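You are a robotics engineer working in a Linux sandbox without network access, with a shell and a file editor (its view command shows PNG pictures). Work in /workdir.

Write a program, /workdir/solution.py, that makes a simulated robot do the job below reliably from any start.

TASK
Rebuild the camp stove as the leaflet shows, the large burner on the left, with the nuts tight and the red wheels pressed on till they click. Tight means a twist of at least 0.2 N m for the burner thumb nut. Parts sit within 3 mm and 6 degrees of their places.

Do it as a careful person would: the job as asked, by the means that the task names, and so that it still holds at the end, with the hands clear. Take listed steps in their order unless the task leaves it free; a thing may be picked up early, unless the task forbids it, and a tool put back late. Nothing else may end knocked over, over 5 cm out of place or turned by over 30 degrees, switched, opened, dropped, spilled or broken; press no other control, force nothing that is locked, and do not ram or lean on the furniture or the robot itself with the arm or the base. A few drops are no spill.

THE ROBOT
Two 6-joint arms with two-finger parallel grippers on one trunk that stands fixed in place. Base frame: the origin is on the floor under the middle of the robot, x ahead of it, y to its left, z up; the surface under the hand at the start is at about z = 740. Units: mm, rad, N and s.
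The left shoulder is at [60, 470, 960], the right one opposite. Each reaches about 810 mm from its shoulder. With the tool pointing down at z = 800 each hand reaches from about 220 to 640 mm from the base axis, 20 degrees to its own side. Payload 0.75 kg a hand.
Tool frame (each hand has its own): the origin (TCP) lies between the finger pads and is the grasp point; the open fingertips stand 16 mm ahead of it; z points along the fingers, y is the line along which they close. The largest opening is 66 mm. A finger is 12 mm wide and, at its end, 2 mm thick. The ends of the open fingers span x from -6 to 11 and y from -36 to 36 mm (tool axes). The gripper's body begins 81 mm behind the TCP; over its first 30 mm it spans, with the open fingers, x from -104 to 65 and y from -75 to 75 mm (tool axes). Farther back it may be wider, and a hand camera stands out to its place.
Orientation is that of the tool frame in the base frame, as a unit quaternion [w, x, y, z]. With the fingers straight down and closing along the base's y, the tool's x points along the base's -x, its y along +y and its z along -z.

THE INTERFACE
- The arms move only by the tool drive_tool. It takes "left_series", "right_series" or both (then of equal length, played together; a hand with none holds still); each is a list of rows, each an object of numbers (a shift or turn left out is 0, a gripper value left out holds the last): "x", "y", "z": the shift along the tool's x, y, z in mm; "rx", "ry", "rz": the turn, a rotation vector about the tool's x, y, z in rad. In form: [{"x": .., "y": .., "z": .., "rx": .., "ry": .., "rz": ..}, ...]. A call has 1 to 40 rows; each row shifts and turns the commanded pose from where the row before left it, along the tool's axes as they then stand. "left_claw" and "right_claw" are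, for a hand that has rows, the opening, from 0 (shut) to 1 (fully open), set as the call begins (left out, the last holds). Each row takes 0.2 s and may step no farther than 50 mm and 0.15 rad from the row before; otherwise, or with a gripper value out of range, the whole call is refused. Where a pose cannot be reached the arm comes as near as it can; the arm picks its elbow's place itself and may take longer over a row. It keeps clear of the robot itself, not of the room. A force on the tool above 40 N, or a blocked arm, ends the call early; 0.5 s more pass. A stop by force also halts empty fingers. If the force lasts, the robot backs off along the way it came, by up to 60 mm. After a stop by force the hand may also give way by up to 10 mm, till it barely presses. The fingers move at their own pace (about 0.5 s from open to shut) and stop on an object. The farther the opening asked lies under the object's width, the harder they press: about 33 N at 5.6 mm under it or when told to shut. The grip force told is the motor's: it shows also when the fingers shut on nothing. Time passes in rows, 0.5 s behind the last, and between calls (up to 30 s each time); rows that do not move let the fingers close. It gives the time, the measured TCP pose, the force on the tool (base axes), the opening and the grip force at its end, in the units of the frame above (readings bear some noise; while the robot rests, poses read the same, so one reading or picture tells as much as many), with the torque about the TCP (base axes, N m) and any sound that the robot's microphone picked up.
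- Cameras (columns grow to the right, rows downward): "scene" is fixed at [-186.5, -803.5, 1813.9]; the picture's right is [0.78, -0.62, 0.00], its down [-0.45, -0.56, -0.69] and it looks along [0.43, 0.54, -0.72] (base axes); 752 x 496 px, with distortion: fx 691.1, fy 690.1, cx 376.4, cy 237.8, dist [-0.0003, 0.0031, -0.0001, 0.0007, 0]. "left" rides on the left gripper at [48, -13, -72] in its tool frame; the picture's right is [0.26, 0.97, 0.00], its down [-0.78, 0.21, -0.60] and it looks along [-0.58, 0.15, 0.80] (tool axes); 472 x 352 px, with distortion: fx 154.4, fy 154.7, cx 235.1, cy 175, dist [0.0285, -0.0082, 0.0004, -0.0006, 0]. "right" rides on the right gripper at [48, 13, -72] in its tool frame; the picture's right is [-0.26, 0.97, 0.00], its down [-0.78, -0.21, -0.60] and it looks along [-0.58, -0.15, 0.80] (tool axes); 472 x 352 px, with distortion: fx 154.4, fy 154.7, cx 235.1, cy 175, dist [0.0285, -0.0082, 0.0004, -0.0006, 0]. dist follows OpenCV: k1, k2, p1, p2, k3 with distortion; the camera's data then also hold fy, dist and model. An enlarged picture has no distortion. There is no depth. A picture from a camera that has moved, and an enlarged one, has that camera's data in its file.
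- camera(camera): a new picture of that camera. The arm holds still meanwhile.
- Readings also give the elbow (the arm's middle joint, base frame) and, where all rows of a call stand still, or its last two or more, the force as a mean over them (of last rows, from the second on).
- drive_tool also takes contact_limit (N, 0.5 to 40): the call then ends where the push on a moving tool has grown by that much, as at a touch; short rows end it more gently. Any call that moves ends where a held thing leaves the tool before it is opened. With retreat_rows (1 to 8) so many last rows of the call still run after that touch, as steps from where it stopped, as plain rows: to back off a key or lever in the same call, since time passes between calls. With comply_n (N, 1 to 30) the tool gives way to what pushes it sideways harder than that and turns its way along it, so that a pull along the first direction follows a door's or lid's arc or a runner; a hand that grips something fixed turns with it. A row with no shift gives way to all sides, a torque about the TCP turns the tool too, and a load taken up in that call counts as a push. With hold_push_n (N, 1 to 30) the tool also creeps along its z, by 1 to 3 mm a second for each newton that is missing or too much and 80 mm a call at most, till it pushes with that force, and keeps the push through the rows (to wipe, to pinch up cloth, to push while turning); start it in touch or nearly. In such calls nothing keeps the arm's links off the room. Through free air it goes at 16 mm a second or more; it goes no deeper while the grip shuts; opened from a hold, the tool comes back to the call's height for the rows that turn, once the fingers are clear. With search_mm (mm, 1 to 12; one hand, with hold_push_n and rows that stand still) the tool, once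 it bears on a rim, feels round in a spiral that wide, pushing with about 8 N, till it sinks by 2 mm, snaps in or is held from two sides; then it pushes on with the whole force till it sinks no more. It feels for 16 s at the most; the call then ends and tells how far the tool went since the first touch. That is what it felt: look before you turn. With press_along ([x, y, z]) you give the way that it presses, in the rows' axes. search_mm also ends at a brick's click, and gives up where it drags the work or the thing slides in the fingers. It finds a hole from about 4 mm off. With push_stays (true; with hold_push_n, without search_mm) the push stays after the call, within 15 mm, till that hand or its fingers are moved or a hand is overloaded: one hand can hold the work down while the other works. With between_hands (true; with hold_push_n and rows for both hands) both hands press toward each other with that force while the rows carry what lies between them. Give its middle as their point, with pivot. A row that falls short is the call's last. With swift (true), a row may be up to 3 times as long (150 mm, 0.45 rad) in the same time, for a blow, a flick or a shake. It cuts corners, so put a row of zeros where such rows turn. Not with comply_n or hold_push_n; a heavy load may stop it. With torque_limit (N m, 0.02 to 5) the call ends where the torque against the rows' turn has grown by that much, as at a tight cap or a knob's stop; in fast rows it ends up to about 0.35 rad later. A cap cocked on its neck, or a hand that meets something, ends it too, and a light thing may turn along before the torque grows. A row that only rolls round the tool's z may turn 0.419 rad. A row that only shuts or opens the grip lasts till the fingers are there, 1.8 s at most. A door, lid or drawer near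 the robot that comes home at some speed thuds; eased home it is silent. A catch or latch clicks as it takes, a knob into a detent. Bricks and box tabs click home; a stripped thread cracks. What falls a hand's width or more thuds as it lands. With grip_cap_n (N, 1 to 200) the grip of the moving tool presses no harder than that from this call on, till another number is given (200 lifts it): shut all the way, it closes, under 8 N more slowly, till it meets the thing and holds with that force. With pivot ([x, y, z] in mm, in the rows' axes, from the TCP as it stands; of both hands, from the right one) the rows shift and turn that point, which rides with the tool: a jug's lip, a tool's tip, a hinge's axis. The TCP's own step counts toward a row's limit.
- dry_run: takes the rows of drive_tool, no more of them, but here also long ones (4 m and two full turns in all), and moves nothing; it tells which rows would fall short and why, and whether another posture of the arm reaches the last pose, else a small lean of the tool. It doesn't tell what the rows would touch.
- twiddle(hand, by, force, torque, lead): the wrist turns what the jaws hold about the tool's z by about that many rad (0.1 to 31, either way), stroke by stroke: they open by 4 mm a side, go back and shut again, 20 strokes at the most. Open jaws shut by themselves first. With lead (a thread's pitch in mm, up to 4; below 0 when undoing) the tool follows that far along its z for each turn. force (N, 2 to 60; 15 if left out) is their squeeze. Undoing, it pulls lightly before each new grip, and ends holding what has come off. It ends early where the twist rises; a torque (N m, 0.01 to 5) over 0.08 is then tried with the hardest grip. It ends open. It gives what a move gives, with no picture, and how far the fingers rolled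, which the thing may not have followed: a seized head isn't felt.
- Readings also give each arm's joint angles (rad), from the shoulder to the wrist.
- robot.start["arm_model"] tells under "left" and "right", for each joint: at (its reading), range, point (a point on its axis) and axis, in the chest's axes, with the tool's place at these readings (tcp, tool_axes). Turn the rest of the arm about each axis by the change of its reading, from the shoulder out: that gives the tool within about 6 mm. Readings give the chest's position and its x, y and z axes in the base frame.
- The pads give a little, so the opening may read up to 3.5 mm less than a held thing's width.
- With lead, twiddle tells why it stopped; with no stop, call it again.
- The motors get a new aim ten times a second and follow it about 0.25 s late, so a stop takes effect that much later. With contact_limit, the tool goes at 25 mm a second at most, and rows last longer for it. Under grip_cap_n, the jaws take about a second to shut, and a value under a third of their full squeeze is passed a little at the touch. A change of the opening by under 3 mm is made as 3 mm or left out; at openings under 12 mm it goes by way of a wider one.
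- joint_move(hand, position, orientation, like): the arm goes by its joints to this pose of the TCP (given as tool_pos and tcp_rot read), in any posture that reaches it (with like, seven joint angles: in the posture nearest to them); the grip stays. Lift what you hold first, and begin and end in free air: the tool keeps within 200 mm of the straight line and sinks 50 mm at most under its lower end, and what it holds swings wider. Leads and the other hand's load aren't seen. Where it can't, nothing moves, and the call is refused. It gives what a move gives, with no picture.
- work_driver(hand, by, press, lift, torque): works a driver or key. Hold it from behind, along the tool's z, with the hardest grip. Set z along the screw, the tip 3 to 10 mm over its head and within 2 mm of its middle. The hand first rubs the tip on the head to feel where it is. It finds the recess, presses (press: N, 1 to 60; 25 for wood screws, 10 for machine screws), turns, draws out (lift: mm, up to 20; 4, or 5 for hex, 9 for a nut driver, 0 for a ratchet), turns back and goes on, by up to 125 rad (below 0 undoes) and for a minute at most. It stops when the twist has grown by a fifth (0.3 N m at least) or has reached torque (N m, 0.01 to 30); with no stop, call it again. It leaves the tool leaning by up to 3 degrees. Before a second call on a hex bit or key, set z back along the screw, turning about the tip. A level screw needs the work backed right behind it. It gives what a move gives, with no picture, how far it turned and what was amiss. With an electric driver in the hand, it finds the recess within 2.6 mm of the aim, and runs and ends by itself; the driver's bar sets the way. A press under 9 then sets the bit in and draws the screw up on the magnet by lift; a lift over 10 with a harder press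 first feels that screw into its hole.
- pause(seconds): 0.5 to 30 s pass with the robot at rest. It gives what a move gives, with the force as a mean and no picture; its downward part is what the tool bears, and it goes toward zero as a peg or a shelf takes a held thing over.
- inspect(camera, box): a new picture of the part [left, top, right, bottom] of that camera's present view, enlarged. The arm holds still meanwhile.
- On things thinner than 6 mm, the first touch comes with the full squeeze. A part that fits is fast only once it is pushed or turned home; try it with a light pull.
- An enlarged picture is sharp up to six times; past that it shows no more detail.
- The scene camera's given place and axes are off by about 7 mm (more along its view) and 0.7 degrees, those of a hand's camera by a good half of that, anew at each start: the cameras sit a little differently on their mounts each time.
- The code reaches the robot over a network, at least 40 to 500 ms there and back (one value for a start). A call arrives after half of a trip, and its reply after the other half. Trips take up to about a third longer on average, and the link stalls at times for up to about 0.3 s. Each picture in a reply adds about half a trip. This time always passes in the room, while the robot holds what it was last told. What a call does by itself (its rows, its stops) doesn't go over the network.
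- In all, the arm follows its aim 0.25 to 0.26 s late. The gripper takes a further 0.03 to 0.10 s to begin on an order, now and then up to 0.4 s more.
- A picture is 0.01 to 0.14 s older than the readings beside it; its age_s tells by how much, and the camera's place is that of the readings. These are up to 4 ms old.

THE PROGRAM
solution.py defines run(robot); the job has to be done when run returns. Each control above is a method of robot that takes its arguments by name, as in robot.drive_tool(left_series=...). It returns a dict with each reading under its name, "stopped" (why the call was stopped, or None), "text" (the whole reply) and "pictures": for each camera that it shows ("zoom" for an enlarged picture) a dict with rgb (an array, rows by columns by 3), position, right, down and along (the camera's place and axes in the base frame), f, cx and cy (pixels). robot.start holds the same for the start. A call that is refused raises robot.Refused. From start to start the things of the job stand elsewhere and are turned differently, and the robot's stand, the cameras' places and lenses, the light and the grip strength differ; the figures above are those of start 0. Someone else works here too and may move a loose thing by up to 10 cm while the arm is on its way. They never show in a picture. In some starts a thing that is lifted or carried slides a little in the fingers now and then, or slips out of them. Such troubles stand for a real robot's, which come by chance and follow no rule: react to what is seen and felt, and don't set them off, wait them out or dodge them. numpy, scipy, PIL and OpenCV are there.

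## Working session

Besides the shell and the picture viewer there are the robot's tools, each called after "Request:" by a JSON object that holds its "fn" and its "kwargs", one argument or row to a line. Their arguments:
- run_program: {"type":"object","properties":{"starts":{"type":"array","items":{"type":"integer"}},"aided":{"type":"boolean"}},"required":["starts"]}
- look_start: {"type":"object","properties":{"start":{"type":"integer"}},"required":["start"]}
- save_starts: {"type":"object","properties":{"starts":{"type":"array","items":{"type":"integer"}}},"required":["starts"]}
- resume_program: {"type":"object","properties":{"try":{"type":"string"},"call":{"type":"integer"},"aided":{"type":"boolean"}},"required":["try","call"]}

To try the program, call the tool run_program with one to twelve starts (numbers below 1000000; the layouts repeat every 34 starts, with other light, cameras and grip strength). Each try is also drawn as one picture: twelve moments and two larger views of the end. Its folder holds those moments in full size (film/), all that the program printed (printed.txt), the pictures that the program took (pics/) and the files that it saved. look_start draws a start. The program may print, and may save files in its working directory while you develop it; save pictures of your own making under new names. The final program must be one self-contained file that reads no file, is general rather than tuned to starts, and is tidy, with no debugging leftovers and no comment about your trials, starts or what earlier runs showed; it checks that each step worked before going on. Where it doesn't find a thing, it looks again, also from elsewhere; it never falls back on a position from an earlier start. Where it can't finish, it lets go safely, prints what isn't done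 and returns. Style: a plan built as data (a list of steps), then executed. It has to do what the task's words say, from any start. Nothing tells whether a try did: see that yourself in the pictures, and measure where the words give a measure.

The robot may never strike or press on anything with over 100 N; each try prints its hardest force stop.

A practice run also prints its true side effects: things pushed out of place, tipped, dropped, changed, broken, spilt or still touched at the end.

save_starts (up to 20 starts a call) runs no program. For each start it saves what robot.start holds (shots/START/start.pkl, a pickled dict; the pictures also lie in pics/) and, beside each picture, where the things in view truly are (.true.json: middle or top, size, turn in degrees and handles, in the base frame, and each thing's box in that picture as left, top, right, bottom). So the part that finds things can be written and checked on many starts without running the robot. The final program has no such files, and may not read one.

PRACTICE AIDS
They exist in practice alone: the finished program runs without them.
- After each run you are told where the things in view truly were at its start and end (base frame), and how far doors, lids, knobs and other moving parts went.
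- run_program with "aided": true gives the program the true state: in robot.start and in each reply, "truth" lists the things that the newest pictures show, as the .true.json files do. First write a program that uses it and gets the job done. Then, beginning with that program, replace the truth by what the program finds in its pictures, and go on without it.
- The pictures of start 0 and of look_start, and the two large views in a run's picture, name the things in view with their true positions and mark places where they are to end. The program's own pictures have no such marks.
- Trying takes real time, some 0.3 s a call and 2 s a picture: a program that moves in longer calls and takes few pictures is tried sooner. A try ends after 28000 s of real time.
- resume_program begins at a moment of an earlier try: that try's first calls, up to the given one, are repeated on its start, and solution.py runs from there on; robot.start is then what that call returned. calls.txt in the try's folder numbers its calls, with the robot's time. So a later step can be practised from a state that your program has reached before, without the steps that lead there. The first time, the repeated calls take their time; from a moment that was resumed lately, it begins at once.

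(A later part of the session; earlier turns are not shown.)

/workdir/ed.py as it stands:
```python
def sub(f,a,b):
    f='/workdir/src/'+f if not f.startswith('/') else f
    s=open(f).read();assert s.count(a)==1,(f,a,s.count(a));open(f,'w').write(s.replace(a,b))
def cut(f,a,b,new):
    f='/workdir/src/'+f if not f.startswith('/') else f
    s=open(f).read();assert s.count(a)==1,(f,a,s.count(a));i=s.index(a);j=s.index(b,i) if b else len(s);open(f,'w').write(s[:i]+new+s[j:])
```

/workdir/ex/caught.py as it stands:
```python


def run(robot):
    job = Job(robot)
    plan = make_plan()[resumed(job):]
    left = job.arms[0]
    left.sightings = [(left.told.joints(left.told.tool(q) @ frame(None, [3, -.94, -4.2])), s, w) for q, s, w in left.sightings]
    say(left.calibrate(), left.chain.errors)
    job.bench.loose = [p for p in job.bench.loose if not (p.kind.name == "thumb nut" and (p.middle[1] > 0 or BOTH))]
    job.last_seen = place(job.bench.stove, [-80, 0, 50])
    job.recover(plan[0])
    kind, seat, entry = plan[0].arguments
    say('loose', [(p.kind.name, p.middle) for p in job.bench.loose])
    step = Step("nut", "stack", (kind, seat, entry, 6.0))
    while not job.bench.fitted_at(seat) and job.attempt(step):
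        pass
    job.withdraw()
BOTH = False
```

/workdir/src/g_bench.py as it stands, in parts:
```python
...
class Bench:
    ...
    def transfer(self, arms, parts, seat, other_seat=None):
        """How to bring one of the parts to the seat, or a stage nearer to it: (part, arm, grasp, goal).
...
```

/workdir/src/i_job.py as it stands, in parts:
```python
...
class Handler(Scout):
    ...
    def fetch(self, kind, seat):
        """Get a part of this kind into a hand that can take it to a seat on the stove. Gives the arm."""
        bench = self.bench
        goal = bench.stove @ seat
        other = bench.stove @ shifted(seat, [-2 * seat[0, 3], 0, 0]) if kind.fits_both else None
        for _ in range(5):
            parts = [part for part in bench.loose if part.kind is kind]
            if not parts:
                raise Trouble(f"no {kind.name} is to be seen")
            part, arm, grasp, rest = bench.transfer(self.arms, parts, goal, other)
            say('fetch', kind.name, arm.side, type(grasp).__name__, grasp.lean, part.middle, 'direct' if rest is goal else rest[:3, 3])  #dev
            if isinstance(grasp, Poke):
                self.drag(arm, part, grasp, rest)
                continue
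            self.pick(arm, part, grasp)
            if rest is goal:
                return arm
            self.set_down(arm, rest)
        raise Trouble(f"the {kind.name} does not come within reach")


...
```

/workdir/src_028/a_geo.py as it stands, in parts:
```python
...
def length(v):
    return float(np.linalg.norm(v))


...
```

Request:
{"fn": "resume_program", "kwargs": {
  "try": "033_start39",
  "call": 586,
  "aided": true
}}

```text
start 39: the program ran to its end; ended at 1312 s after 112 calls; force stops 0; side effects: none; picture: runs/034_start39/film.png
truly, at the start (base frame, mm): stove body middle [523.0, -26.0, 792.0], turned -90.0 degrees; large burner dish middle [588.0, 213.0, 754.0], turned -90.0 degrees; large ribbed ring middle [488.0, 200.0, 752.0], turned -90.0 degrees; large plain ring middle [332.0, 290.0, 749.0], turned 121.0 degrees; large ribbed ring middle [475.0, 287.0, 752.0], turned -90.0 degrees; large burner plate middle [345.0, -14.0, 744.0], turned 160.0 degrees; pan support middle [640.0, 411.0, 778.0], turned 152.0 degrees; small burner dish middle [613.0, -257.0, 754.0], turned -88.0 degrees; small ribbed ring middle [508.0, -260.0, 752.0], turned -158.0 degrees; small plain ring middle [359.0, -440.0, 748.0], turned 17.0 degrees; small ribbed ring middle [467.0, -342.0, 752.0], turned 174.0 degrees; small burner plate middle [323.0, -290.0, 744.0], turned 30.0 degrees; pan support middle [699.0, -409.0, 779.0], turned -160.0 degrees; burner thumb nut middle [529.0, 452.0, 746.0], turned 77.0 degrees; gas control wheel middle [400.0, 447.0, 748.0], turned -150.0 degrees; burner thumb nut middle [577.0, -428.0, 754.0], turned 130.0 degrees
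truly, at the end (base frame, mm): stove body middle [522.0, -26.0, 792.0], turned -90.0 degrees; large burner dish middle [538.0, 55.0, 799.0], turned -109.0 degrees; large ribbed ring middle [537.0, 55.0, 825.0], turned -4.0 degrees; large plain ring middle [538.0, 55.0, 817.0], turned -124.0 degrees; large ribbed ring middle [537.0, 55.0, 809.0], turned -176.0 degrees; large burner plate middle [537.0, 54.0, 833.0], turned -153.0 degrees; pan support middle [640.0, 411.0, 778.0], turned 152.0 degrees; small burner dish middle [537.0, -106.0, 799.0], turned -72.0 degrees; small ribbed ring middle [537.0, -106.0, 809.0], turned -149.0 degrees; small ribbed ring middle [538.0, -105.0, 825.0], turned -135.0 degrees; small burner plate middle [537.0, -105.0, 833.0], turned 94.0 degrees; pan support middle [699.0, -409.0, 779.0], turned -160.0 degrees; burner thumb nut middle [537.0, 54.0, 849.0], turned 161.0 degrees; gas control wheel middle [400.0, 447.0, 748.0], turned -150.0 degrees; burner thumb nut middle [577.0, -428.0, 754.0], turned 130.0 degrees; gas control wheel middle [406.0, -503.0, 748.0], turned -64.0 degrees
```

```bash
cd /workdir && cat runs/034_start39/say.txt | cut -c1-170; sed -i 's/^BOTH = False/BOTH = True/' ex/caught.py && python3 build.py ex/caught.py 033_start39 456
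```

```text
[0 0s] [0.52 1.35 1.7  1.14 1.07 0.87 0.33 1.12 0.88 0.69 0.48 0.54] [-0.02 -0.   -0.   -0.03 -0.04 -0.04  8.65 46.51  0.72  0.    0.   -0.01 -0.7   0.11  0.36  0.    0. 
[7 1115s]   refound stove 0.82 1099 [-0.06 -0.59  0.17 -0.12  0.18  0.11]
[9 1119s]   local stove 0.82 424 [ 0.42  0.62  0.23  0.09 -0.02 -0.06]
[9 1119s]   on seat thumb nut 0.42 [ 3.33 -2.32 13.16  3.3  -0.37 -0.01]
[11 1123s]   local stove 0.81 337 [ 0.85  0.35  0.66 -0.07  0.03 -0.05]
[11 1123s]   on seat thumb nut 0.17 [-0.25  0.33  6.25  0.31  0.31  0.  ]
[13 1128s]   local stove 0.84 568 [ 0.82 -0.31  0.17  0.1   0.08 -0.31]
[13 1128s]   on seat thumb nut 0.36 [ 1.47  2.47  7.18  2.88 -4.04  0.06]
[44 1182s]   part pan support [652.53 436.13 779.29] 5.11 0.72
[44 1182s]   part pan support [ 681.31 -385.35  777.9 ] 6.02 0.71
[44 1182s]   part red wheel [413.45 480.46 751.76] 0.57 0.80
[44 1182s]   part thumb nut [ 558.23 -399.65  754.12] 1.86 0.77
[44 1182s]   part red wheel [ 385.36 -468.44  749.76] 1.90 0.73
[80 1239s]   part pan support [652.26 435.86 779.45] 5.17 0.72
[80 1239s]   part pan support [ 681.55 -385.62  778.45] 5.96 0.69
[80 1239s]   part red wheel [413.33 480.64 751.29] 0.80 0.76
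[80 1239s]   part red wheel [ 385.69 -468.82  748.97] 2.15 0.73
[80 1239s]   part thumb nut [ 558.32 -399.76  754.02] 1.47 0.74
[86 1262s]   caught 0.25 [ 4.18  2.91  9.79 22.19  6.71  0.27]
[86 1262s]   caught 0.31 [ 12.23   5.23   0.27  16.45  -7.73 -16.7 ]
[86 1262s]   caught 0.37 [ 10.82   7.18  -1.52  31.48 -29.27   9.96]
[86 1262s]   caught 0.73 [ 7.18  2.33  5.98 -8.77 24.54 -9.07]
[86 1262s]   caught 0.74 [ 7.15  2.35  6.   -7.56 24.73 -5.33]
[86 1262s]   caught 0.73 [ 7.15  2.35  6.   -6.48 25.02 -0.67]
[86 1262s]   caught 0.73 [ 7.17  2.33  5.99 -8.58 24.54 -8.69]
[86 1262s]   caught 0.73 [ 7.16  2.33  6.01 -7.06 24.99 -1.83]
[86 1262s]   caught 0.32 [ 11.16   3.47  -0.23   3.08 -38.46  -1.46]
[86 1262s]   caught 0.27 [  6.67   2.34   8.38   6.35 -47.85 -17.92]
[86 1262s]   caught 0.22 [ 4.35  3.71  6.04 -2.94 -6.25 -0.36]
[86 1262s]   caught 0.73 [ 7.17  2.33  5.99 -8.77 24.54 -9.4 ]
[86 1262s] loose [('pan support', array([652.26, 435.86, 779.45])), ('pan support', array([ 681.55, -385.62,  778.45])), ('red wheel', array([413.33, 480.64, 751.29])), (
[86 1262s] STEP nut
[86 1262s]    way cost 8.42 7.80
[86 1262s]    way cost 7.18 4.17
[86 1262s] fetch thumb nut left Grasp 0.90 [539.58  73.34 848.29] direct
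[88 1270s]   close look thumb nut 0.77 [539.36  73.6  848.86] [-0.22  0.26  0.57] 26.72
[91 1276s]   down [-0.84  0.05 -1.18] [ 3.7 -3.9  2.9]
[92 1278s]   gripped 23.90 25 [-0.84 -0.14 -1.98]
[96 1286s]   in hand 0.78 0.78 0.78 114 [-0.14 -0.02 -0.32 -0.66 -0.52 -0.  ] 23.90
[97 1286s]   local stove 0.80 147 [ 0.64  0.81  1.03  0.37 -0.04 -0.11]
[99 1290s]   down [-0.43 -0.22  0.24] [-3.8  3.7  6.1]
[100 1290s]   in hand 0.85 0.69 0.85 113 [ 1.29  0.15 -0.37 -0.04  0.21  0.  ] 23.60
[100 1290s]   arrived [0.86 0.03 5.38]
[104 1295s]   local stove 0.87 82 [-0.17  1.48 -0.06  0.13 -0.15 -0.14]
[104 1295s]   on seat thumb nut 0.77 [ 0.78 -1.05  6.46 -0.34  0.22  0.01]
2075 lines
```

```bash
cd /workdir && cat > _e.py <<'E'
from ed import *
sub('i_job.py','''            part, arm, grasp, rest = bench.transfer(self.arms, parts, goal, other)
''','''            in_the_way = [part for part in parts if length((part.middle - goal[:3, 3])[:2]) < kind.radius + 20]
            part, arm, grasp, rest = bench.transfer(self.arms, in_the_way or parts, goal, other)
''')
E
python3 _e.py; python3 build.py ex/caught.py 033_start39 456
```

```text
2076 lines
```

Request:
{"fn": "resume_program", "kwargs": {
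  "try": "033_start39",
  "call": 721,
  "aided": true
}}

```text
start 39: the program ran to its end; ended at 1561 s after 113 calls; force stops 0; side effects: none; picture: runs/035_start39/film.png
truly, at the start (base frame, mm): stove body middle [523.0, -26.0, 792.0], turned -90.0 degrees; large burner dish middle [588.0, 213.0, 754.0], turned -90.0 degrees; large ribbed ring middle [488.0, 200.0, 752.0], turned -90.0 degrees; large plain ring middle [332.0, 290.0, 749.0], turned 121.0 degrees; large ribbed ring middle [475.0, 287.0, 752.0], turned -90.0 degrees; large burner plate middle [345.0, -14.0, 744.0], turned 160.0 degrees; pan support middle [640.0, 411.0, 778.0], turned 152.0 degrees; small burner dish middle [613.0, -257.0, 754.0], turned -88.0 degrees; small ribbed ring middle [508.0, -260.0, 752.0], turned -158.0 degrees; small plain ring middle [359.0, -440.0, 748.0], turned 17.0 degrees; small ribbed ring middle [467.0, -342.0, 752.0], turned 174.0 degrees; small burner plate middle [323.0, -290.0, 744.0], turned 30.0 degrees; pan support middle [699.0, -409.0, 779.0], turned -160.0 degrees; burner thumb nut middle [529.0, 452.0, 746.0], turned 77.0 degrees; gas control wheel middle [400.0, 447.0, 748.0], turned -150.0 degrees; burner thumb nut middle [577.0, -428.0, 754.0], turned 130.0 degrees
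truly, at the end (base frame, mm): stove body middle [522.0, -26.0, 792.0], turned -90.0 degrees; large burner dish middle [538.0, 55.0, 799.0], turned -109.0 degrees; large ribbed ring middle [537.0, 55.0, 825.0], turned -4.0 degrees; large plain ring middle [538.0, 54.0, 817.0], turned -124.0 degrees; large ribbed ring middle [537.0, 55.0, 809.0], turned -176.0 degrees; large burner plate middle [538.0, 55.0, 833.0], turned -154.0 degrees; pan support middle [640.0, 411.0, 778.0], turned 152.0 degrees; small burner dish middle [537.0, -106.0, 799.0], turned -72.0 degrees; pan support middle [699.0, -409.0, 779.0], turned -160.0 degrees; burner thumb nut middle [537.0, 54.0, 849.0], turned 89.0 degrees; gas control wheel middle [400.0, 447.0, 748.0], turned -150.0 degrees; burner thumb nut middle [564.0, -439.0, 754.0], turned 134.0 degrees; gas control wheel middle [406.0, -503.0, 748.0], turned -64.0 degrees; large burner board middle [500.0, 285.0, 744.0], turned -90.0 degrees; small burner board middle [528.0, -332.0, 744.0], turned -88.0 degrees
```

```bash
cd /workdir && cat runs/035_start39/say.txt | cut -c1-170 | tail -22; python3 build.py dev
```

```text
[86 1514s]   caught 0.68 [  9.37   7.27   5.23 -15.18  14.04   0.32]
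[86 1514s]   caught 0.68 [  9.37   7.27   5.23 -15.17  14.05   0.46]
[86 1514s]   caught 0.68 [  9.38   7.28   5.22 -15.31  13.72  -1.61]
[86 1514s]   caught 0.68 [  9.37   7.27   5.22 -15.29  13.95  -0.71]
[86 1514s]   caught 0.68 [  9.37   7.26   5.23 -15.15  14.08   0.67]
[86 1514s]   caught 0.68 [  9.38   7.29   5.22 -14.98  14.12   1.13]
[86 1514s]   caught 0.68 [  9.38   7.26   5.22 -15.44  13.71  -1.82]
[86 1514s]   caught 0.18 [  2.93   5.71  10.79  -9.77 -29.41   1.3 ]
[86 1514s] loose [('pan support', array([652.3 , 435.74, 778.97])), ('pan support', array([ 681.67, -385.46,  778.65])), ('red wheel', array([413.96, 480.32, 750.99])), (
[86 1514s] STEP nut
[86 1514s]    way cost 6.22 60
[86 1514s] fetch thumb nut left Grasp 0.80 [545.57  72.41 847.74] direct
[88 1520s]   close look thumb nut 0.76 [545.91  72.53 847.67] [ 0.34  0.12 -0.07] 21.19
[91 1525s]   down [-0.53 -0.08 -0.08] [ 3.6 -2.3  3.3]
[92 1527s]   gripped 23.60 25 [-0.55  0.12 -0.49]
[96 1534s]   in hand 0.83 0.83 0.83 119 [-0.03  0.06 -0.09 -0.06 -0.04  0.  ] 23.60
[97 1534s]   local stove 0.81 181 [ 1.21  1.04  0.83  0.31 -0.02  0.09]
[100 1540s]   down [ 0.52 -0.36  0.05] [ 0.1 -2.6  4.7]
[101 1540s]   in hand 0.81 0.81 0.81 119 [ 0.08  0.1  -0.15  0.09  0.3   0.  ] 23.60
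[101 1540s]   arrived [ 0.63 -0.29  5.41]
[105 1545s]   local stove 0.90 99 [ 1.34  0.58  0.36  0.34 -0.04 -0.01]
[105 1545s]   on seat thumb nut 0.79 [ 0.05  0.44  5.95 -0.45  0.32 -0.  ]
2057 lines
```

Request:
{"fn": "run_program", "kwargs": {
  "starts": [39,1000,1001,1002,1003,1004,1005,1006,1007,1008,1009,1010]
}}

```text
start 39: the program ran to its end; ended at 1649 s after 838 calls; force stops 0; side effects: none; picture: runs/036_start39/film.png
truly, at the start (base frame, mm): stove body middle [523.0, -26.0, 792.0], turned -90.0 degrees; large burner dish middle [588.0, 213.0, 754.0], turned -90.0 degrees; large ribbed ring middle [488.0, 200.0, 752.0], turned -90.0 degrees; large plain ring middle [332.0, 290.0, 749.0], turned 121.0 degrees; large ribbed ring middle [475.0, 287.0, 752.0], turned -90.0 degrees; large burner plate middle [345.0, -14.0, 744.0], turned 160.0 degrees; pan support middle [640.0, 411.0, 778.0], turned 152.0 degrees; small burner dish middle [613.0, -257.0, 754.0], turned -88.0 degrees; small ribbed ring middle [508.0, -260.0, 752.0], turned -158.0 degrees; small plain ring middle [359.0, -440.0, 748.0], turned 17.0 degrees; small ribbed ring middle [467.0, -342.0, 752.0], turned 174.0 degrees; small burner plate middle [323.0, -290.0, 744.0], turned 30.0 degrees; pan support middle [699.0, -409.0, 779.0], turned -160.0 degrees; burner thumb nut middle [529.0, 452.0, 746.0], turned 77.0 degrees; gas control wheel middle [400.0, 447.0, 748.0], turned -150.0 degrees; burner thumb nut middle [577.0, -428.0, 754.0], turned 130.0 degrees
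truly, at the end (base frame, mm): stove body middle [523.0, -26.0, 792.0], turned -90.0 degrees; large burner dish middle [537.0, 54.0, 799.0], turned -110.0 degrees; large ribbed ring middle [538.0, 54.0, 809.0], turned -64.0 degrees; pan support middle [539.0, 53.0, 821.0], turned 90.0 degrees; small burner dish middle [539.0, -106.0, 799.0], turned -72.0 degrees; small ribbed ring middle [538.0, -106.0, 809.0], turned -154.0 degrees; small plain ring middle [538.0, -107.0, 817.0], turned 162.0 degrees; small ribbed ring middle [538.0, -107.0, 825.0], turned -142.0 degrees; small burner plate middle [538.0, -107.0, 833.0], turned 94.0 degrees; pan support middle [540.0, -107.0, 821.0], turned -90.0 degrees; burner thumb nut middle [538.0, -106.0, 842.0], turned 147.0 degrees; gas control wheel middle [448.0, -107.0, 800.0], turned -42.0 degrees; large burner board middle [500.0, 285.0, 744.0], turned -90.0 degrees; small burner board middle [528.0, -332.0, 744.0], turned -88.0 degrees
set a pan support round the small burner: the right arm stopped: stopped in row 3 (right hand): the held thing left the tool; the commanded pose is now the measured one
The stove is rebuilt.

start 1000: the program ran to its end; ended at 2172 s after 1187 calls; force stops 0; side effects: none; picture: runs/036_start1000/film.png
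truly, at the start (base frame, mm): stove body middle [560.0, -9.0, 792.0], turned 175.0 degrees; large burner dish middle [746.0, 217.0, 754.0], turned -47.0 degrees; large ribbed ring middle [585.0, 198.0, 752.0], turned 109.0 degrees; large plain ring middle [471.0, 291.0, 752.0], turned -88.0 degrees; large ribbed ring middle [561.0, 295.0, 752.0], turned -88.0 degrees; large burner plate middle [354.0, 430.0, 744.0], turned -153.0 degrees; pan support middle [677.0, 422.0, 781.0], turned 163.0 degrees; small burner dish middle [475.0, -339.0, 754.0], turned -55.0 degrees; small ribbed ring middle [548.0, -201.0, 752.0], turned -57.0 degrees; small plain ring middle [457.0, -172.0, 744.0], turned 75.0 degrees; small ribbed ring middle [589.0, -350.0, 752.0], turned -15.0 degrees; small burner plate middle [418.0, -441.0, 752.0], turned 70.0 degrees; pan support middle [726.0, -399.0, 779.0], turned -30.0 degrees; burner thumb nut middle [503.0, 420.0, 752.0], turned -173.0 degrees; gas control wheel middle [381.0, 345.0, 748.0], turned 108.0 degrees; burner thumb nut middle [523.0, -501.0, 746.0], turned -120.0 degrees
truly, at the end (base frame, mm): stove body middle [562.0, -8.0, 792.0], turned 174.0 degrees; large burner dish middle [640.0, -30.0, 799.0], turned -67.0 degrees; large ribbed ring middle [640.0, -30.0, 809.0], turned 58.0 degrees; large burner plate middle [639.0, -31.0, 833.0], turned 172.0 degrees; pan support middle [482.0, -16.0, 821.0], turned 84.0 degrees; small burner dish middle [481.0, -16.0, 799.0], turned -73.0 degrees; small ribbed ring middle [481.0, -16.0, 809.0], turned -38.0 degrees; small plain ring middle [481.0, -15.0, 817.0], turned 47.0 degrees; small ribbed ring middle [480.0, -16.0, 825.0], turned 0.0 degrees; small burner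 plate middle [480.0, -16.0, 833.0], turned 122.0 degrees; pan support middle [640.0, -31.0, 821.0], turned -5.0 degrees; burner thumb nut middle [480.0, -15.0, 843.0], turned 34.0 degrees; gas control wheel middle [490.0, 75.0, 800.0], turned 156.0 degrees; burner thumb nut middle [640.0, -31.0, 843.0], turned 157.0 degrees; gas control wheel middle [649.0, 59.0, 800.0], turned 44.0 degrees; small burner board middle [563.0, -319.0, 744.0], turned -84.0 degrees
fit the large ribbed ring as layer 2: the right arm stopped: stopped in row 1 (right hand): the held thing left the tool; the commanded pose is now the measured one
fit the small plate as layer 5: the small plate needs another grasp
The stove is rebuilt.

start 1001: the program ran to its end; ended at 1659 s after 909 calls; force stops 0; side effects: none; picture: runs/036_start1001/film.png
truly, at the start (base frame, mm): stove body middle [430.0, -137.0, 792.0], turned 179.0 degrees; large burner dish middle [304.0, 38.0, 746.0], turned 80.0 degrees; large ribbed ring middle [411.0, 124.0, 752.0], turned -167.0 degrees; large plain ring middle [321.0, 218.0, 752.0], turned 47.0 degrees; large ribbed ring middle [425.0, 237.0, 752.0], turned -90.0 degrees; large burner plate middle [577.0, 159.0, 752.0], turned 138.0 degrees; pan support middle [616.0, 305.0, 780.0], turned -40.0 degrees; small burner dish middle [602.0, -328.0, 754.0], turned 5.0 degrees; small ribbed ring middle [463.0, -301.0, 752.0], turned 45.0 degrees; small plain ring middle [307.0, -401.0, 752.0], turned -164.0 degrees; small ribbed ring middle [407.0, -389.0, 752.0], turned 38.0 degrees; small burner plate middle [332.0, -528.0, 750.0], turned 52.0 degrees; pan support middle [613.0, -479.0, 779.0], turned 8.0 degrees; burner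 thumb nut middle [441.0, 393.0, 746.0], turned 85.0 degrees; gas control wheel middle [303.0, 297.0, 756.0], turned -110.0 degrees; burner thumb nut middle [453.0, -483.0, 754.0], turned -82.0 degrees
truly, at the end (base frame, mm): stove body middle [429.0, -138.0, 792.0], turned 179.0 degrees; large burner dish middle [508.0, -154.0, 799.0], turned 51.0 degrees; large ribbed ring middle [508.0, -154.0, 809.0], turned 130.0 degrees; large plain ring middle [508.0, -154.0, 817.0], turned -6.0 degrees; large ribbed ring middle [508.0, -154.0, 825.0], turned -144.0 degrees; large burner plate middle [508.0, -153.0, 833.0], turned 58.0 degrees; pan support middle [348.0, -153.0, 821.0], turned -90.0 degrees; small burner dish middle [348.0, -152.0, 799.0], turned 9.0 degrees; small ribbed ring middle [349.0, -153.0, 825.0], turned 50.0 degrees; small plain ring middle [349.0, -153.0, 817.0], turned -152.0 degrees; small ribbed ring middle [349.0, -153.0, 809.0], turned 59.0 degrees; small burner plate middle [348.0, -153.0, 833.0], turned 165.0 degrees; pan support middle [510.0, -153.0, 821.0], turned 90.0 degrees; burner thumb nut middle [349.0, -152.0, 843.0], turned 65.0 degrees; gas control wheel middle [510.0, -64.0, 800.0], turned -44.0 degrees; burner thumb nut middle [509.0, -154.0, 843.0], turned -77.0 degrees
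fit the large dish as layer 1: the large dish is not where it was
fit the large ribbed ring as layer 2: the right arm stopped: stopped in row 1 (right hand): the held thing left the tool; the commanded pose is now the measured one
fit the large plain ring as layer 3: the left arm stopped: stopped in row 14 (left hand): the held thing left the tool; the commanded pose is now the measured one
The stove is rebuilt.

start 1002: the program ran to its end; ended at 1786 s after 900 calls; force stops 0; side effects: none; picture: runs/036_start1002/film.png
truly, at the start (base frame, mm): stove body middle [515.0, -75.0, 792.0], turned -90.0 degrees; large burner dish middle [606.0, 167.0, 754.0], turned -89.0 degrees; large ribbed ring middle [468.0, 165.0, 752.0], turned 82.0 degrees; large plain ring middle [402.0, 237.0, 752.0], turned -89.0 degrees; large ribbed ring middle [492.0, 239.0, 752.0], turned -89.0 degrees; large burner plate middle [349.0, 51.0, 744.0], turned -89.0 degrees; pan support middle [663.0, 319.0, 780.0], turned 137.0 degrees; small burner dish middle [647.0, -300.0, 754.0], turned 123.0 degrees; small ribbed ring middle [484.0, -269.0, 752.0], turned -178.0 degrees; small plain ring middle [395.0, -426.0, 752.0], turned 83.0 degrees; small ribbed ring middle [534.0, -394.0, 752.0], turned 125.0 degrees; small burner plate middle [413.0, -319.0, 752.0], turned -105.0 degrees; pan support middle [672.0, -447.0, 779.0], turned -82.0 degrees; burner thumb nut middle [448.0, 350.0, 754.0], turned 20.0 degrees; gas control wheel middle [316.0, 358.0, 748.0], turned 61.0 degrees; burner thumb nut middle [484.0, -543.0, 746.0], turned -78.0 degrees
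truly, at the end (base frame, mm): stove body middle [515.0, -73.0, 792.0], turned -88.0 degrees; large burner dish middle [527.0, 8.0, 799.0], turned -98.0 degrees; large ribbed ring middle [528.0, 7.0, 809.0], turned 114.0 degrees; large plain ring middle [527.0, 8.0, 817.0], turned -58.0 degrees; large ribbed ring middle [528.0, 7.0, 825.0], turned -73.0 degrees; large burner plate middle [527.0, 9.0, 833.0], turned -83.0 degrees; pan support middle [528.0, 6.0, 821.0], turned 92.0 degrees; small burner dish middle [533.0, -152.0, 799.0], turned 143.0 degrees; small ribbed ring middle [534.0, -152.0, 825.0], turned 102.0 degrees; small plain ring middle [533.0, -152.0, 817.0], turned 93.0 degrees; small ribbed ring middle [533.0, -152.0, 809.0], turned 141.0 degrees; small burner plate middle [534.0, -152.0, 833.0], turned 173.0 degrees; pan support middle [534.0, -152.0, 821.0], turned 2.0 degrees; burner thumb nut middle [528.0, 8.0, 843.0], turned 7.0 degrees; gas control wheel middle [438.0, 5.0, 800.0], turned 135.0 degrees; burner thumb nut middle [533.0, -152.0, 843.0], turned -101.0 degrees
The stove is rebuilt.

start 1003: the program ran to its end; ended at 1440 s after 807 calls; force stops 0; side effects: none; picture: runs/036_start1003/film.png
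truly, at the start (base frame, mm): stove body middle [465.0, -75.0, 792.0], turned -90.0 degrees; large burner dish middle [551.0, 158.0, 754.0], turned 110.0 degrees; large ribbed ring middle [438.0, 150.0, 752.0], turned -90.0 degrees; large plain ring middle [281.0, 51.0, 744.0], turned 79.0 degrees; large ribbed ring middle [425.0, 237.0, 752.0], turned -90.0 degrees; large burner plate middle [307.0, 341.0, 752.0], turned -68.0 degrees; pan support middle [594.0, 356.0, 778.0], turned 3.0 degrees; small burner dish middle [446.0, -489.0, 754.0], turned 75.0 degrees; small ribbed ring middle [445.0, -296.0, 752.0], turned -122.0 degrees; small plain ring middle [370.0, -280.0, 752.0], turned -174.0 degrees; small ribbed ring middle [503.0, -375.0, 752.0], turned 25.0 degrees; small burner plate middle [303.0, -191.0, 744.0], turned 47.0 degrees; pan support middle [628.0, -468.0, 779.0], turned 67.0 degrees; burner thumb nut middle [358.0, 409.0, 746.0], turned 106.0 degrees; gas control wheel middle [274.0, 239.0, 748.0], turned 66.0 degrees; burner thumb nut middle [364.0, -414.0, 754.0], turned 56.0 degrees
truly, at the end (base frame, mm): stove body middle [465.0, -74.0, 792.0], turned -90.0 degrees; large burner dish middle [480.0, 7.0, 799.0], turned 94.0 degrees; large burner plate middle [480.0, 6.0, 833.0], turned -24.0 degrees; pan support middle [481.0, 5.0, 821.0], turned -90.0 degrees; small burner dish middle [480.0, -153.0, 799.0], turned 113.0 degrees; small ribbed ring middle [480.0, -153.0, 825.0], turned -138.0 degrees; small plain ring middle [480.0, -153.0, 817.0], turned -172.0 degrees; small ribbed ring middle [480.0, -153.0, 809.0], turned 51.0 degrees; small burner plate middle [481.0, -153.0, 833.0], turned -6.0 degrees; pan support middle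 [481.0, -154.0, 821.0], turned 90.0 degrees; burner thumb nut middle [480.0, 6.0, 843.0], turned 97.0 degrees; gas control wheel middle [390.0, 6.0, 801.0], turned -24.0 degrees; burner thumb nut middle [481.0, -154.0, 843.0], turned 151.0 degrees; gas control wheel middle [391.0, -154.0, 800.0], turned -118.0 degrees; small burner board middle [475.0, -386.0, 744.0], turned -88.0 degrees; large burner board middle [451.0, 234.0, 744.0], turned -90.0 degrees
The stove is rebuilt.

start 1004: the program ran to its end; ended at 1636 s after 849 calls; force stops 0; side effects: none; picture: runs/036_start1004/film.png
truly, at the start (base frame, mm): stove body middle [465.0, 25.0, 792.0], turned -90.0 degrees; large burner dish middle [553.0, 270.0, 754.0], turned -89.0 degrees; large ribbed ring middle [424.0, 260.0, 752.0], turned -104.0 degrees; large plain ring middle [279.0, 109.0, 744.0], turned -3.0 degrees; large ribbed ring middle [439.0, 343.0, 752.0], turned -89.0 degrees; large burner plate middle [334.0, 290.0, 752.0], turned 43.0 degrees; pan support middle [603.0, 411.0, 781.0], turned -57.0 degrees; small burner dish middle [293.0, -182.0, 754.0], turned -96.0 degrees; small ribbed ring middle [430.0, -189.0, 752.0], turned -63.0 degrees; small plain ring middle [612.0, -92.0, 744.0], turned -75.0 degrees; small ribbed ring middle [448.0, -282.0, 752.0], turned -25.0 degrees; small burner plate middle [304.0, -44.0, 744.0], turned -15.0 degrees; pan support middle [638.0, -304.0, 778.0], turned -104.0 degrees; burner thumb nut middle [423.0, 458.0, 754.0], turned 11.0 degrees; gas control wheel middle [271.0, 425.0, 748.0], turned 154.0 degrees; burner thumb nut middle [389.0, -446.0, 746.0], turned 117.0 degrees
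truly, at the end (base frame, mm): stove body middle [470.0, 25.0, 792.0], turned -90.0 degrees; large burner dish middle [485.0, 106.0, 799.0], turned -107.0 degrees; large ribbed ring middle [485.0, 104.0, 809.0], turned -120.0 degrees; pan support middle [485.0, 105.0, 821.0], turned -90.0 degrees; small burner dish middle [485.0, -54.0, 799.0], turned 125.0 degrees; small ribbed ring middle [485.0, -54.0, 809.0], turned -84.0 degrees; small plain ring middle [485.0, -55.0, 817.0], turned 7.0 degrees; small ribbed ring middle [486.0, -55.0, 825.0], turned -55.0 degrees; small burner plate middle [486.0, -55.0, 833.0], turned -31.0 degrees; pan support middle [485.0, -54.0, 821.0], turned -90.0 degrees; gas control wheel middle [395.0, 105.0, 800.0], turned 167.0 degrees; burner thumb nut middle [485.0, -55.0, 843.0], turned 11.0 degrees; gas control wheel middle [395.0, -55.0, 800.0], turned -162.0 degrees; large burner board middle [464.0, 341.0, 744.0], turned -89.0 degrees; small burner board middle [450.0, -285.0, 744.0], turned -90.0 degrees
screw the thumb nut tight on the small burner: the fingers did not get down to the thumb nut
screw the thumb nut tight on the small burner: the thumb nut is not where it was
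The stove is rebuilt.

start 1005: the program ran to its end; ended at 1898 s after 957 calls; force stops 0; side effects: none; picture: runs/036_start1005/film.png
truly, at the start (base frame, mm): stove body middle [515.0, -75.0, 792.0], turned -90.0 degrees; large burner dish middle [676.0, 158.0, 751.0], turned 173.0 degrees; large ribbed ring middle [531.0, 144.0, 752.0], turned -78.0 degrees; large plain ring middle [337.0, 242.0, 750.0], turned 68.0 degrees; large ribbed ring middle [469.0, 267.0, 752.0], turned -61.0 degrees; large burner plate middle [353.0, 131.0, 752.0], turned 118.0 degrees; pan support middle [675.0, 324.0, 778.0], turned 149.0 degrees; small burner dish middle [605.0, -311.0, 754.0], turned -92.0 degrees; small ribbed ring middle [500.0, -311.0, 752.0], turned 22.0 degrees; small plain ring middle [405.0, -491.0, 752.0], turned 16.0 degrees; small ribbed ring middle [490.0, -381.0, 752.0], turned -92.0 degrees; small burner plate middle [351.0, -146.0, 744.0], turned 134.0 degrees; pan support middle [632.0, -482.0, 780.0], turned -54.0 degrees; burner thumb nut middle [491.0, 340.0, 754.0], turned 178.0 degrees; gas control wheel middle [334.0, 359.0, 753.0], turned -139.0 degrees; burner thumb nut middle [425.0, -416.0, 754.0], turned -85.0 degrees
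truly, at the end (base frame, mm): stove body middle [513.0, -73.0, 792.0], turned -89.0 degrees; large burner dish middle [527.0, 8.0, 799.0], turned 174.0 degrees; large ribbed ring middle [527.0, 8.0, 809.0], turned -152.0 degrees; large plain ring middle [527.0, 7.0, 817.0], turned 173.0 degrees; large ribbed ring middle [527.0, 7.0, 825.0], turned -138.0 degrees; large burner plate middle [527.0, 7.0, 833.0], turned 85.0 degrees; pan support middle [528.0, 7.0, 821.0], turned 91.0 degrees; small burner dish middle [530.0, -152.0, 799.0], turned -75.0 degrees; small ribbed ring middle [530.0, -152.0, 809.0], turned 25.0 degrees; small plain ring middle [530.0, -152.0, 817.0], turned 16.0 degrees; small ribbed ring middle [530.0, -152.0, 825.0], turned -102.0 degrees; small burner plate middle [531.0, -153.0, 833.0], turned 139.0 degrees; pan support middle [530.0, -152.0, 821.0], turned 1.0 degrees; burner thumb nut middle [526.0, 8.0, 843.0], turned 69.0 degrees; gas control wheel middle [436.0, 6.0, 800.0], turned 63.0 degrees; burner thumb nut middle [530.0, -152.0, 842.0], turned -166.0 degrees
fit the large ribbed ring as layer 2: the large ribbed ring is not where it was
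fit the large ribbed ring as layer 2: the left arm stopped: stopped in row 1 (left hand): the held thing left the tool; the commanded pose is now the measured one
fit the small plate as layer 5: the right arm stopped: stopped in row 4 (right hand): the held thing left the tool; the commanded pose is now the measured one
screw the thumb nut tight on the large burner: the thumb nut is not on its stud
screw the thumb nut tight on the small burner: the right arm stopped: stopped in row 4 (right hand): the held thing left the tool; the commanded pose is now the measured one
The stove is rebuilt.

start 1006: the program ran to its end; ended at 1702 s after 948 calls; force stops 0; side effects: none; picture: runs/036_start1006/film.png
truly, at the start (base frame, mm): stove body middle [515.0, -25.0, 792.0], turned -90.0 degrees; large burner dish middle [628.0, 283.0, 754.0], turned 104.0 degrees; large ribbed ring middle [454.0, 209.0, 752.0], turned -113.0 degrees; large plain ring middle [359.0, 206.0, 752.0], turned -156.0 degrees; large ribbed ring middle [475.0, 287.0, 752.0], turned -90.0 degrees; large burner plate middle [349.0, 19.0, 744.0], turned 17.0 degrees; pan support middle [485.0, 418.0, 780.0], turned 176.0 degrees; small burner dish middle [654.0, -267.0, 754.0], turned -70.0 degrees; small ribbed ring middle [471.0, -271.0, 752.0], turned 61.0 degrees; small plain ring middle [373.0, -139.0, 744.0], turned -86.0 degrees; small ribbed ring middle [456.0, -382.0, 752.0], turned 61.0 degrees; small burner plate middle [318.0, -352.0, 744.0], turned 51.0 degrees; pan support middle [609.0, -461.0, 780.0], turned 6.0 degrees; burner thumb nut middle [383.0, 447.0, 746.0], turned 19.0 degrees; gas control wheel middle [353.0, 378.0, 756.0], turned -33.0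 degrees; burner thumb nut middle [485.0, -492.0, 746.0], turned -134.0 degrees
truly, at the end (base frame, mm): stove body middle [514.0, -25.0, 792.0], turned -89.0 degrees; large burner dish middle [528.0, 55.0, 799.0], turned 78.0 degrees; large ribbed ring middle [528.0, 56.0, 809.0], turned -155.0 degrees; pan support middle [530.0, 55.0, 821.0], turned 91.0 degrees; small burner dish middle [531.0, -104.0, 799.0], turned -47.0 degrees; small ribbed ring middle [531.0, -104.0, 809.0], turned 98.0 degrees; small plain ring middle [531.0, -104.0, 817.0], turned -76.0 degrees; small ribbed ring middle [530.0, -104.0, 825.0], turned 114.0 degrees; small burner plate middle [530.0, -104.0, 833.0], turned 71.0 degrees; pan support middle [532.0, -104.0, 821.0], turned 91.0 degrees; burner thumb nut middle [530.0, -104.0, 843.0], turned -165.0 degrees; gas control wheel middle [440.0, -106.0, 800.0], turned -2.0 degrees; small burner board middle [500.0, -335.0, 744.0], turned -90.0 degrees; large burner board middle [500.0, 285.0, 744.0], turned -90.0 degrees
fit the large plate as layer 5: the left arm stopped: stopped in row 4 (left hand): the held thing left the tool; the commanded pose is now the measured one
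screw the thumb nut tight on the small burner: the right arm stopped: stopped in row 4 (right hand): the held thing left the tool; the commanded pose is now the measured one
The stove is rebuilt.

start 1007: the program ran to its end; ended at 1869 s after 915 calls; force stops 0; side effects: none; picture: runs/036_start1007/film.png
truly, at the start (base frame, mm): stove body middle [515.0, -75.0, 792.0], turned -90.0 degrees; large burner dish middle [588.0, 163.0, 754.0], turned -90.0 degrees; large ribbed ring middle [473.0, 135.0, 752.0], turned -28.0 degrees; large plain ring middle [346.0, 297.0, 752.0], turned -74.0 degrees; large ribbed ring middle [457.0, 256.0, 752.0], turned -85.0 degrees; large burner plate middle [317.0, 119.0, 748.0], turned 139.0 degrees; pan support middle [648.0, 309.0, 781.0], turned -51.0 degrees; small burner dish middle [676.0, -152.0, 746.0], turned -7.0 degrees; small ribbed ring middle [475.0, -310.0, 752.0], turned 167.0 degrees; small plain ring middle [392.0, -542.0, 744.0], turned -131.0 degrees; small ribbed ring middle [446.0, -420.0, 752.0], turned 154.0 degrees; small burner plate middle [350.0, 11.0, 744.0], turned 36.0 degrees; pan support middle [664.0, -447.0, 780.0], turned -12.0 degrees; burner thumb nut middle [460.0, 346.0, 754.0], turned 13.0 degrees; gas control wheel middle [371.0, 389.0, 748.0], turned -82.0 degrees; burner thumb nut middle [461.0, -548.0, 746.0], turned -58.0 degrees
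truly, at the end (base frame, mm): stove body middle [514.0, -75.0, 792.0], turned -89.0 degrees; large burner dish middle [527.0, 5.0, 799.0], turned -107.0 degrees; large ribbed ring middle [528.0, 4.0, 809.0], turned 6.0 degrees; large plain ring middle [528.0, 4.0, 817.0], turned -163.0 degrees; large ribbed ring middle [528.0, 4.0, 825.0], turned -175.0 degrees; large burner plate middle [529.0, 4.0, 833.0], turned 149.0 degrees; pan support middle [528.0, 4.0, 821.0], turned -89.0 degrees; small burner dish middle [531.0, -155.0, 799.0], turned 14.0 degrees; small ribbed ring middle [531.0, -155.0, 809.0], turned 176.0 degrees; small plain ring middle [531.0, -155.0, 817.0], turned -83.0 degrees; small ribbed ring middle [531.0, -155.0, 825.0], turned 157.0 degrees; small burner plate middle [531.0, -155.0, 833.0], turned -10.0 degrees; pan support middle [532.0, -156.0, 821.0], turned 1.0 degrees; burner thumb nut middle [528.0, 5.0, 843.0], turned -104.0 degrees; gas control wheel middle [438.0, 3.0, 800.0], turned 147.0 degrees; burner thumb nut middle [531.0, -155.0, 843.0], turned -19.0 degrees
press a red wheel on for the small burner: the red wheel needs another grasp
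The stove is rebuilt.

start 1008: the program ran to its end; ended at 1707 s after 941 calls; force stops 0; side effects: none; picture: runs/036_start1008/film.png
truly, at the start (base frame, mm): stove body middle [489.0, 17.0, 792.0], turned -7.0 degrees; large burner dish middle [650.0, 258.0, 754.0], turned 19.0 degrees; large ribbed ring middle [488.0, 200.0, 752.0], turned -90.0 degrees; large plain ring middle [370.0, 324.0, 752.0], turned -55.0 degrees; large ribbed ring middle [475.0, 287.0, 752.0], turned -90.0 degrees; large burner plate middle [392.0, 200.0, 752.0], turned -90.0 degrees; pan support middle [614.0, 418.0, 779.0], turned -180.0 degrees; small burner dish middle [651.0, -180.0, 752.0], turned -27.0 degrees; small ribbed ring middle [495.0, -217.0, 752.0], turned -56.0 degrees; small plain ring middle [329.0, -154.0, 744.0], turned 91.0 degrees; small ribbed ring middle [516.0, -321.0, 752.0], turned -40.0 degrees; small burner plate middle [414.0, -212.0, 752.0], turned 121.0 degrees; pan support middle [691.0, -383.0, 781.0], turned 71.0 degrees; burner thumb nut middle [520.0, 435.0, 746.0], turned -95.0 degrees; gas control wheel middle [378.0, 418.0, 754.0], turned -151.0 degrees; burner thumb nut middle [461.0, -481.0, 746.0], turned -77.0 degrees
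truly, at the end (base frame, mm): stove body middle [487.0, 27.0, 792.0], turned -5.0 degrees; large burner dish middle [408.0, 49.0, 799.0], turned -11.0 degrees; large ribbed ring middle [408.0, 49.0, 825.0], turned -125.0 degrees; large plain ring middle [408.0, 49.0, 817.0], turned -86.0 degrees; large ribbed ring middle [408.0, 49.0, 809.0], turned -119.0 degrees; large burner plate middle [408.0, 48.0, 833.0], turned -94.0 degrees; pan support middle [568.0, 35.0, 821.0], turned 84.0 degrees; small burner dish middle [568.0, 34.0, 799.0], turned -29.0 degrees; small ribbed ring middle [567.0, 34.0, 809.0], turned -112.0 degrees; small plain ring middle [567.0, 34.0, 817.0], turned 103.0 degrees; small ribbed ring middle [568.0, 34.0, 825.0], turned -79.0 degrees; small burner plate middle [567.0, 35.0, 833.0], turned 12.0 degrees; pan support middle [409.0, 50.0, 821.0], turned 85.0 degrees; burner thumb nut middle [568.0, 34.0, 842.0], turned 126.0 degrees; gas control wheel middle [401.0, -41.0, 800.0], turned 68.0 degrees; burner thumb nut middle [409.0, 49.0, 843.0], turned -114.0 degrees
fit the large plate as layer 5: the left arm stopped: stopped in row 4 (left hand): the held thing left the tool; the commanded pose is now the measured one
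fit the small plate as layer 5: the right arm stopped: stopped in row 1 (right hand): the held thing left the tool; the commanded pose is now the measured one
The stove is rebuilt.

start 1009: the program ran to its end; ended at 1666 s after 878 calls; force stops 0; side effects: none; picture: runs/036_start1009/film.png
truly, at the start (base frame, mm): stove body middle [465.0, -25.0, 792.0], turned -90.0 degrees; large burner dish middle [538.0, 213.0, 754.0], turned -90.0 degrees; large ribbed ring middle [412.0, 196.0, 752.0], turned 133.0 degrees; large plain ring middle [646.0, 116.0, 744.0], turned 92.0 degrees; large ribbed ring middle [425.0, 287.0, 752.0], turned -90.0 degrees; large burner plate middle [306.0, 61.0, 744.0], turned 24.0 degrees; pan support middle [608.0, 404.0, 778.0], turned -76.0 degrees; small burner dish middle [614.0, -266.0, 753.0], turned 129.0 degrees; small ribbed ring middle [513.0, -264.0, 752.0], turned 86.0 degrees; small plain ring middle [290.0, -306.0, 749.0], turned 154.0 degrees; small ribbed ring middle [446.0, -321.0, 752.0], turned 137.0 degrees; small burner plate middle [617.0, -137.0, 744.0], turned -77.0 degrees; pan support middle [557.0, -464.0, 780.0], turned -93.0 degrees; burner thumb nut middle [452.0, 360.0, 754.0], turned 146.0 degrees; gas control wheel middle [268.0, 267.0, 748.0], turned -126.0 degrees; burner thumb nut middle [364.0, -362.0, 754.0], turned 115.0 degrees
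truly, at the end (base frame, mm): stove body middle [466.0, -25.0, 792.0], turned -90.0 degrees; large burner dish middle [481.0, 54.0, 799.0], turned -104.0 degrees; large ribbed ring middle [482.0, 55.0, 809.0], turned 151.0 degrees; large plain ring middle [481.0, 55.0, 817.0], turned 90.0 degrees; pan support middle [482.0, 56.0, 821.0], turned -90.0 degrees; small burner dish middle [480.0, -105.0, 799.0], turned 168.0 degrees; small ribbed ring middle [480.0, -106.0, 809.0], turned 99.0 degrees; small plain ring middle [480.0, -105.0, 817.0], turned 9.0 degrees; small ribbed ring middle [480.0, -105.0, 825.0], turned 128.0 degrees; small burner plate middle [480.0, -105.0, 833.0], turned -89.0 degrees; pan support middle [479.0, -105.0, 821.0], turned 0.0 degrees; burner thumb nut middle [480.0, -105.0, 843.0], turned 122.0 degrees; gas control wheel middle [390.0, -105.0, 800.0], turned -38.0 degrees; small burner board middle [457.0, -331.0, 744.0], turned -89.0 degrees; large burner board middle [450.0, 285.0, 744.0], turned -90.0 degrees
set a pan support round the large burner: the fingers missed the pan support
set a pan support round the large burner: the pan support is not where it was
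The stove is rebuilt.

start 1010: the program ran to its end; ended at 1678 s after 930 calls; force stops 1, the hardest at 40 N; side effects: none; picture: runs/036_start1010/film.png
truly, at the start (base frame, mm): stove body middle [565.0, -75.0, 792.0], turned -90.0 degrees; large burner dish middle [640.0, 164.0, 754.0], turned -97.0 degrees; large ribbed ring middle [522.0, 173.0, 752.0], turned -157.0 degrees; large plain ring middle [411.0, 235.0, 752.0], turned 121.0 degrees; large ribbed ring middle [537.0, 252.0, 752.0], turned -97.0 degrees; large burner plate middle [393.0, -43.0, 744.0], turned 24.0 degrees; pan support middle [756.0, 315.0, 778.0], turned -165.0 degrees; small burner dish middle [678.0, -297.0, 754.0], turned 179.0 degrees; small ribbed ring middle [515.0, -319.0, 752.0], turned 137.0 degrees; small plain ring middle [401.0, -150.0, 744.0], turned 144.0 degrees; small ribbed ring middle [599.0, -359.0, 752.0], turned -172.0 degrees; small burner plate middle [415.0, -542.0, 748.0], turned 37.0 degrees; pan support middle [683.0, -464.0, 781.0], turned -13.0 degrees; burner thumb nut middle [523.0, 365.0, 754.0], turned 43.0 degrees; gas control wheel middle [452.0, 381.0, 756.0], turned -174.0 degrees; burner thumb nut middle [551.0, -480.0, 754.0], turned 80.0 degrees
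truly, at the end (base frame, mm): stove body middle [561.0, -76.0, 792.0], turned -87.0 degrees; large burner dish middle [573.0, 4.0, 799.0], turned -137.0 degrees; large ribbed ring middle [573.0, 4.0, 809.0], turned -119.0 degrees; large plain ring middle [572.0, 4.0, 817.0], turned 170.0 degrees; large ribbed ring middle [573.0, 4.0, 825.0], turned -87.0 degrees; large burner plate middle [572.0, 5.0, 833.0], turned -8.0 degrees; pan support middle [574.0, 4.0, 821.0], turned -178.0 degrees; small burner dish middle [580.0, -155.0, 799.0], turned -166.0 degrees; small ribbed ring middle [579.0, -155.0, 825.0], turned 102.0 degrees; small plain ring middle [579.0, -155.0, 817.0], turned 174.0 degrees; small ribbed ring middle [579.0, -155.0, 809.0], turned -156.0 degrees; small burner plate middle [579.0, -155.0, 833.0], turned 137.0 degrees; pan support middle [581.0, -155.0, 821.0], turned 2.0 degrees; burner thumb nut middle [573.0, 5.0, 843.0], turned 22.0 degrees; gas control wheel middle [483.0, 1.0, 800.0], turned -147.0 degrees; burner thumb nut middle [580.0, -155.0, 842.0], turned 30.0 degrees
set a pan support round the large burner: the left arm stopped: stopped in row 10 (left hand): the force on the tool passed its limit at 40 N (the readings are from after the stop); the commanded pose is now the measured one
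The stove is rebuilt.
```

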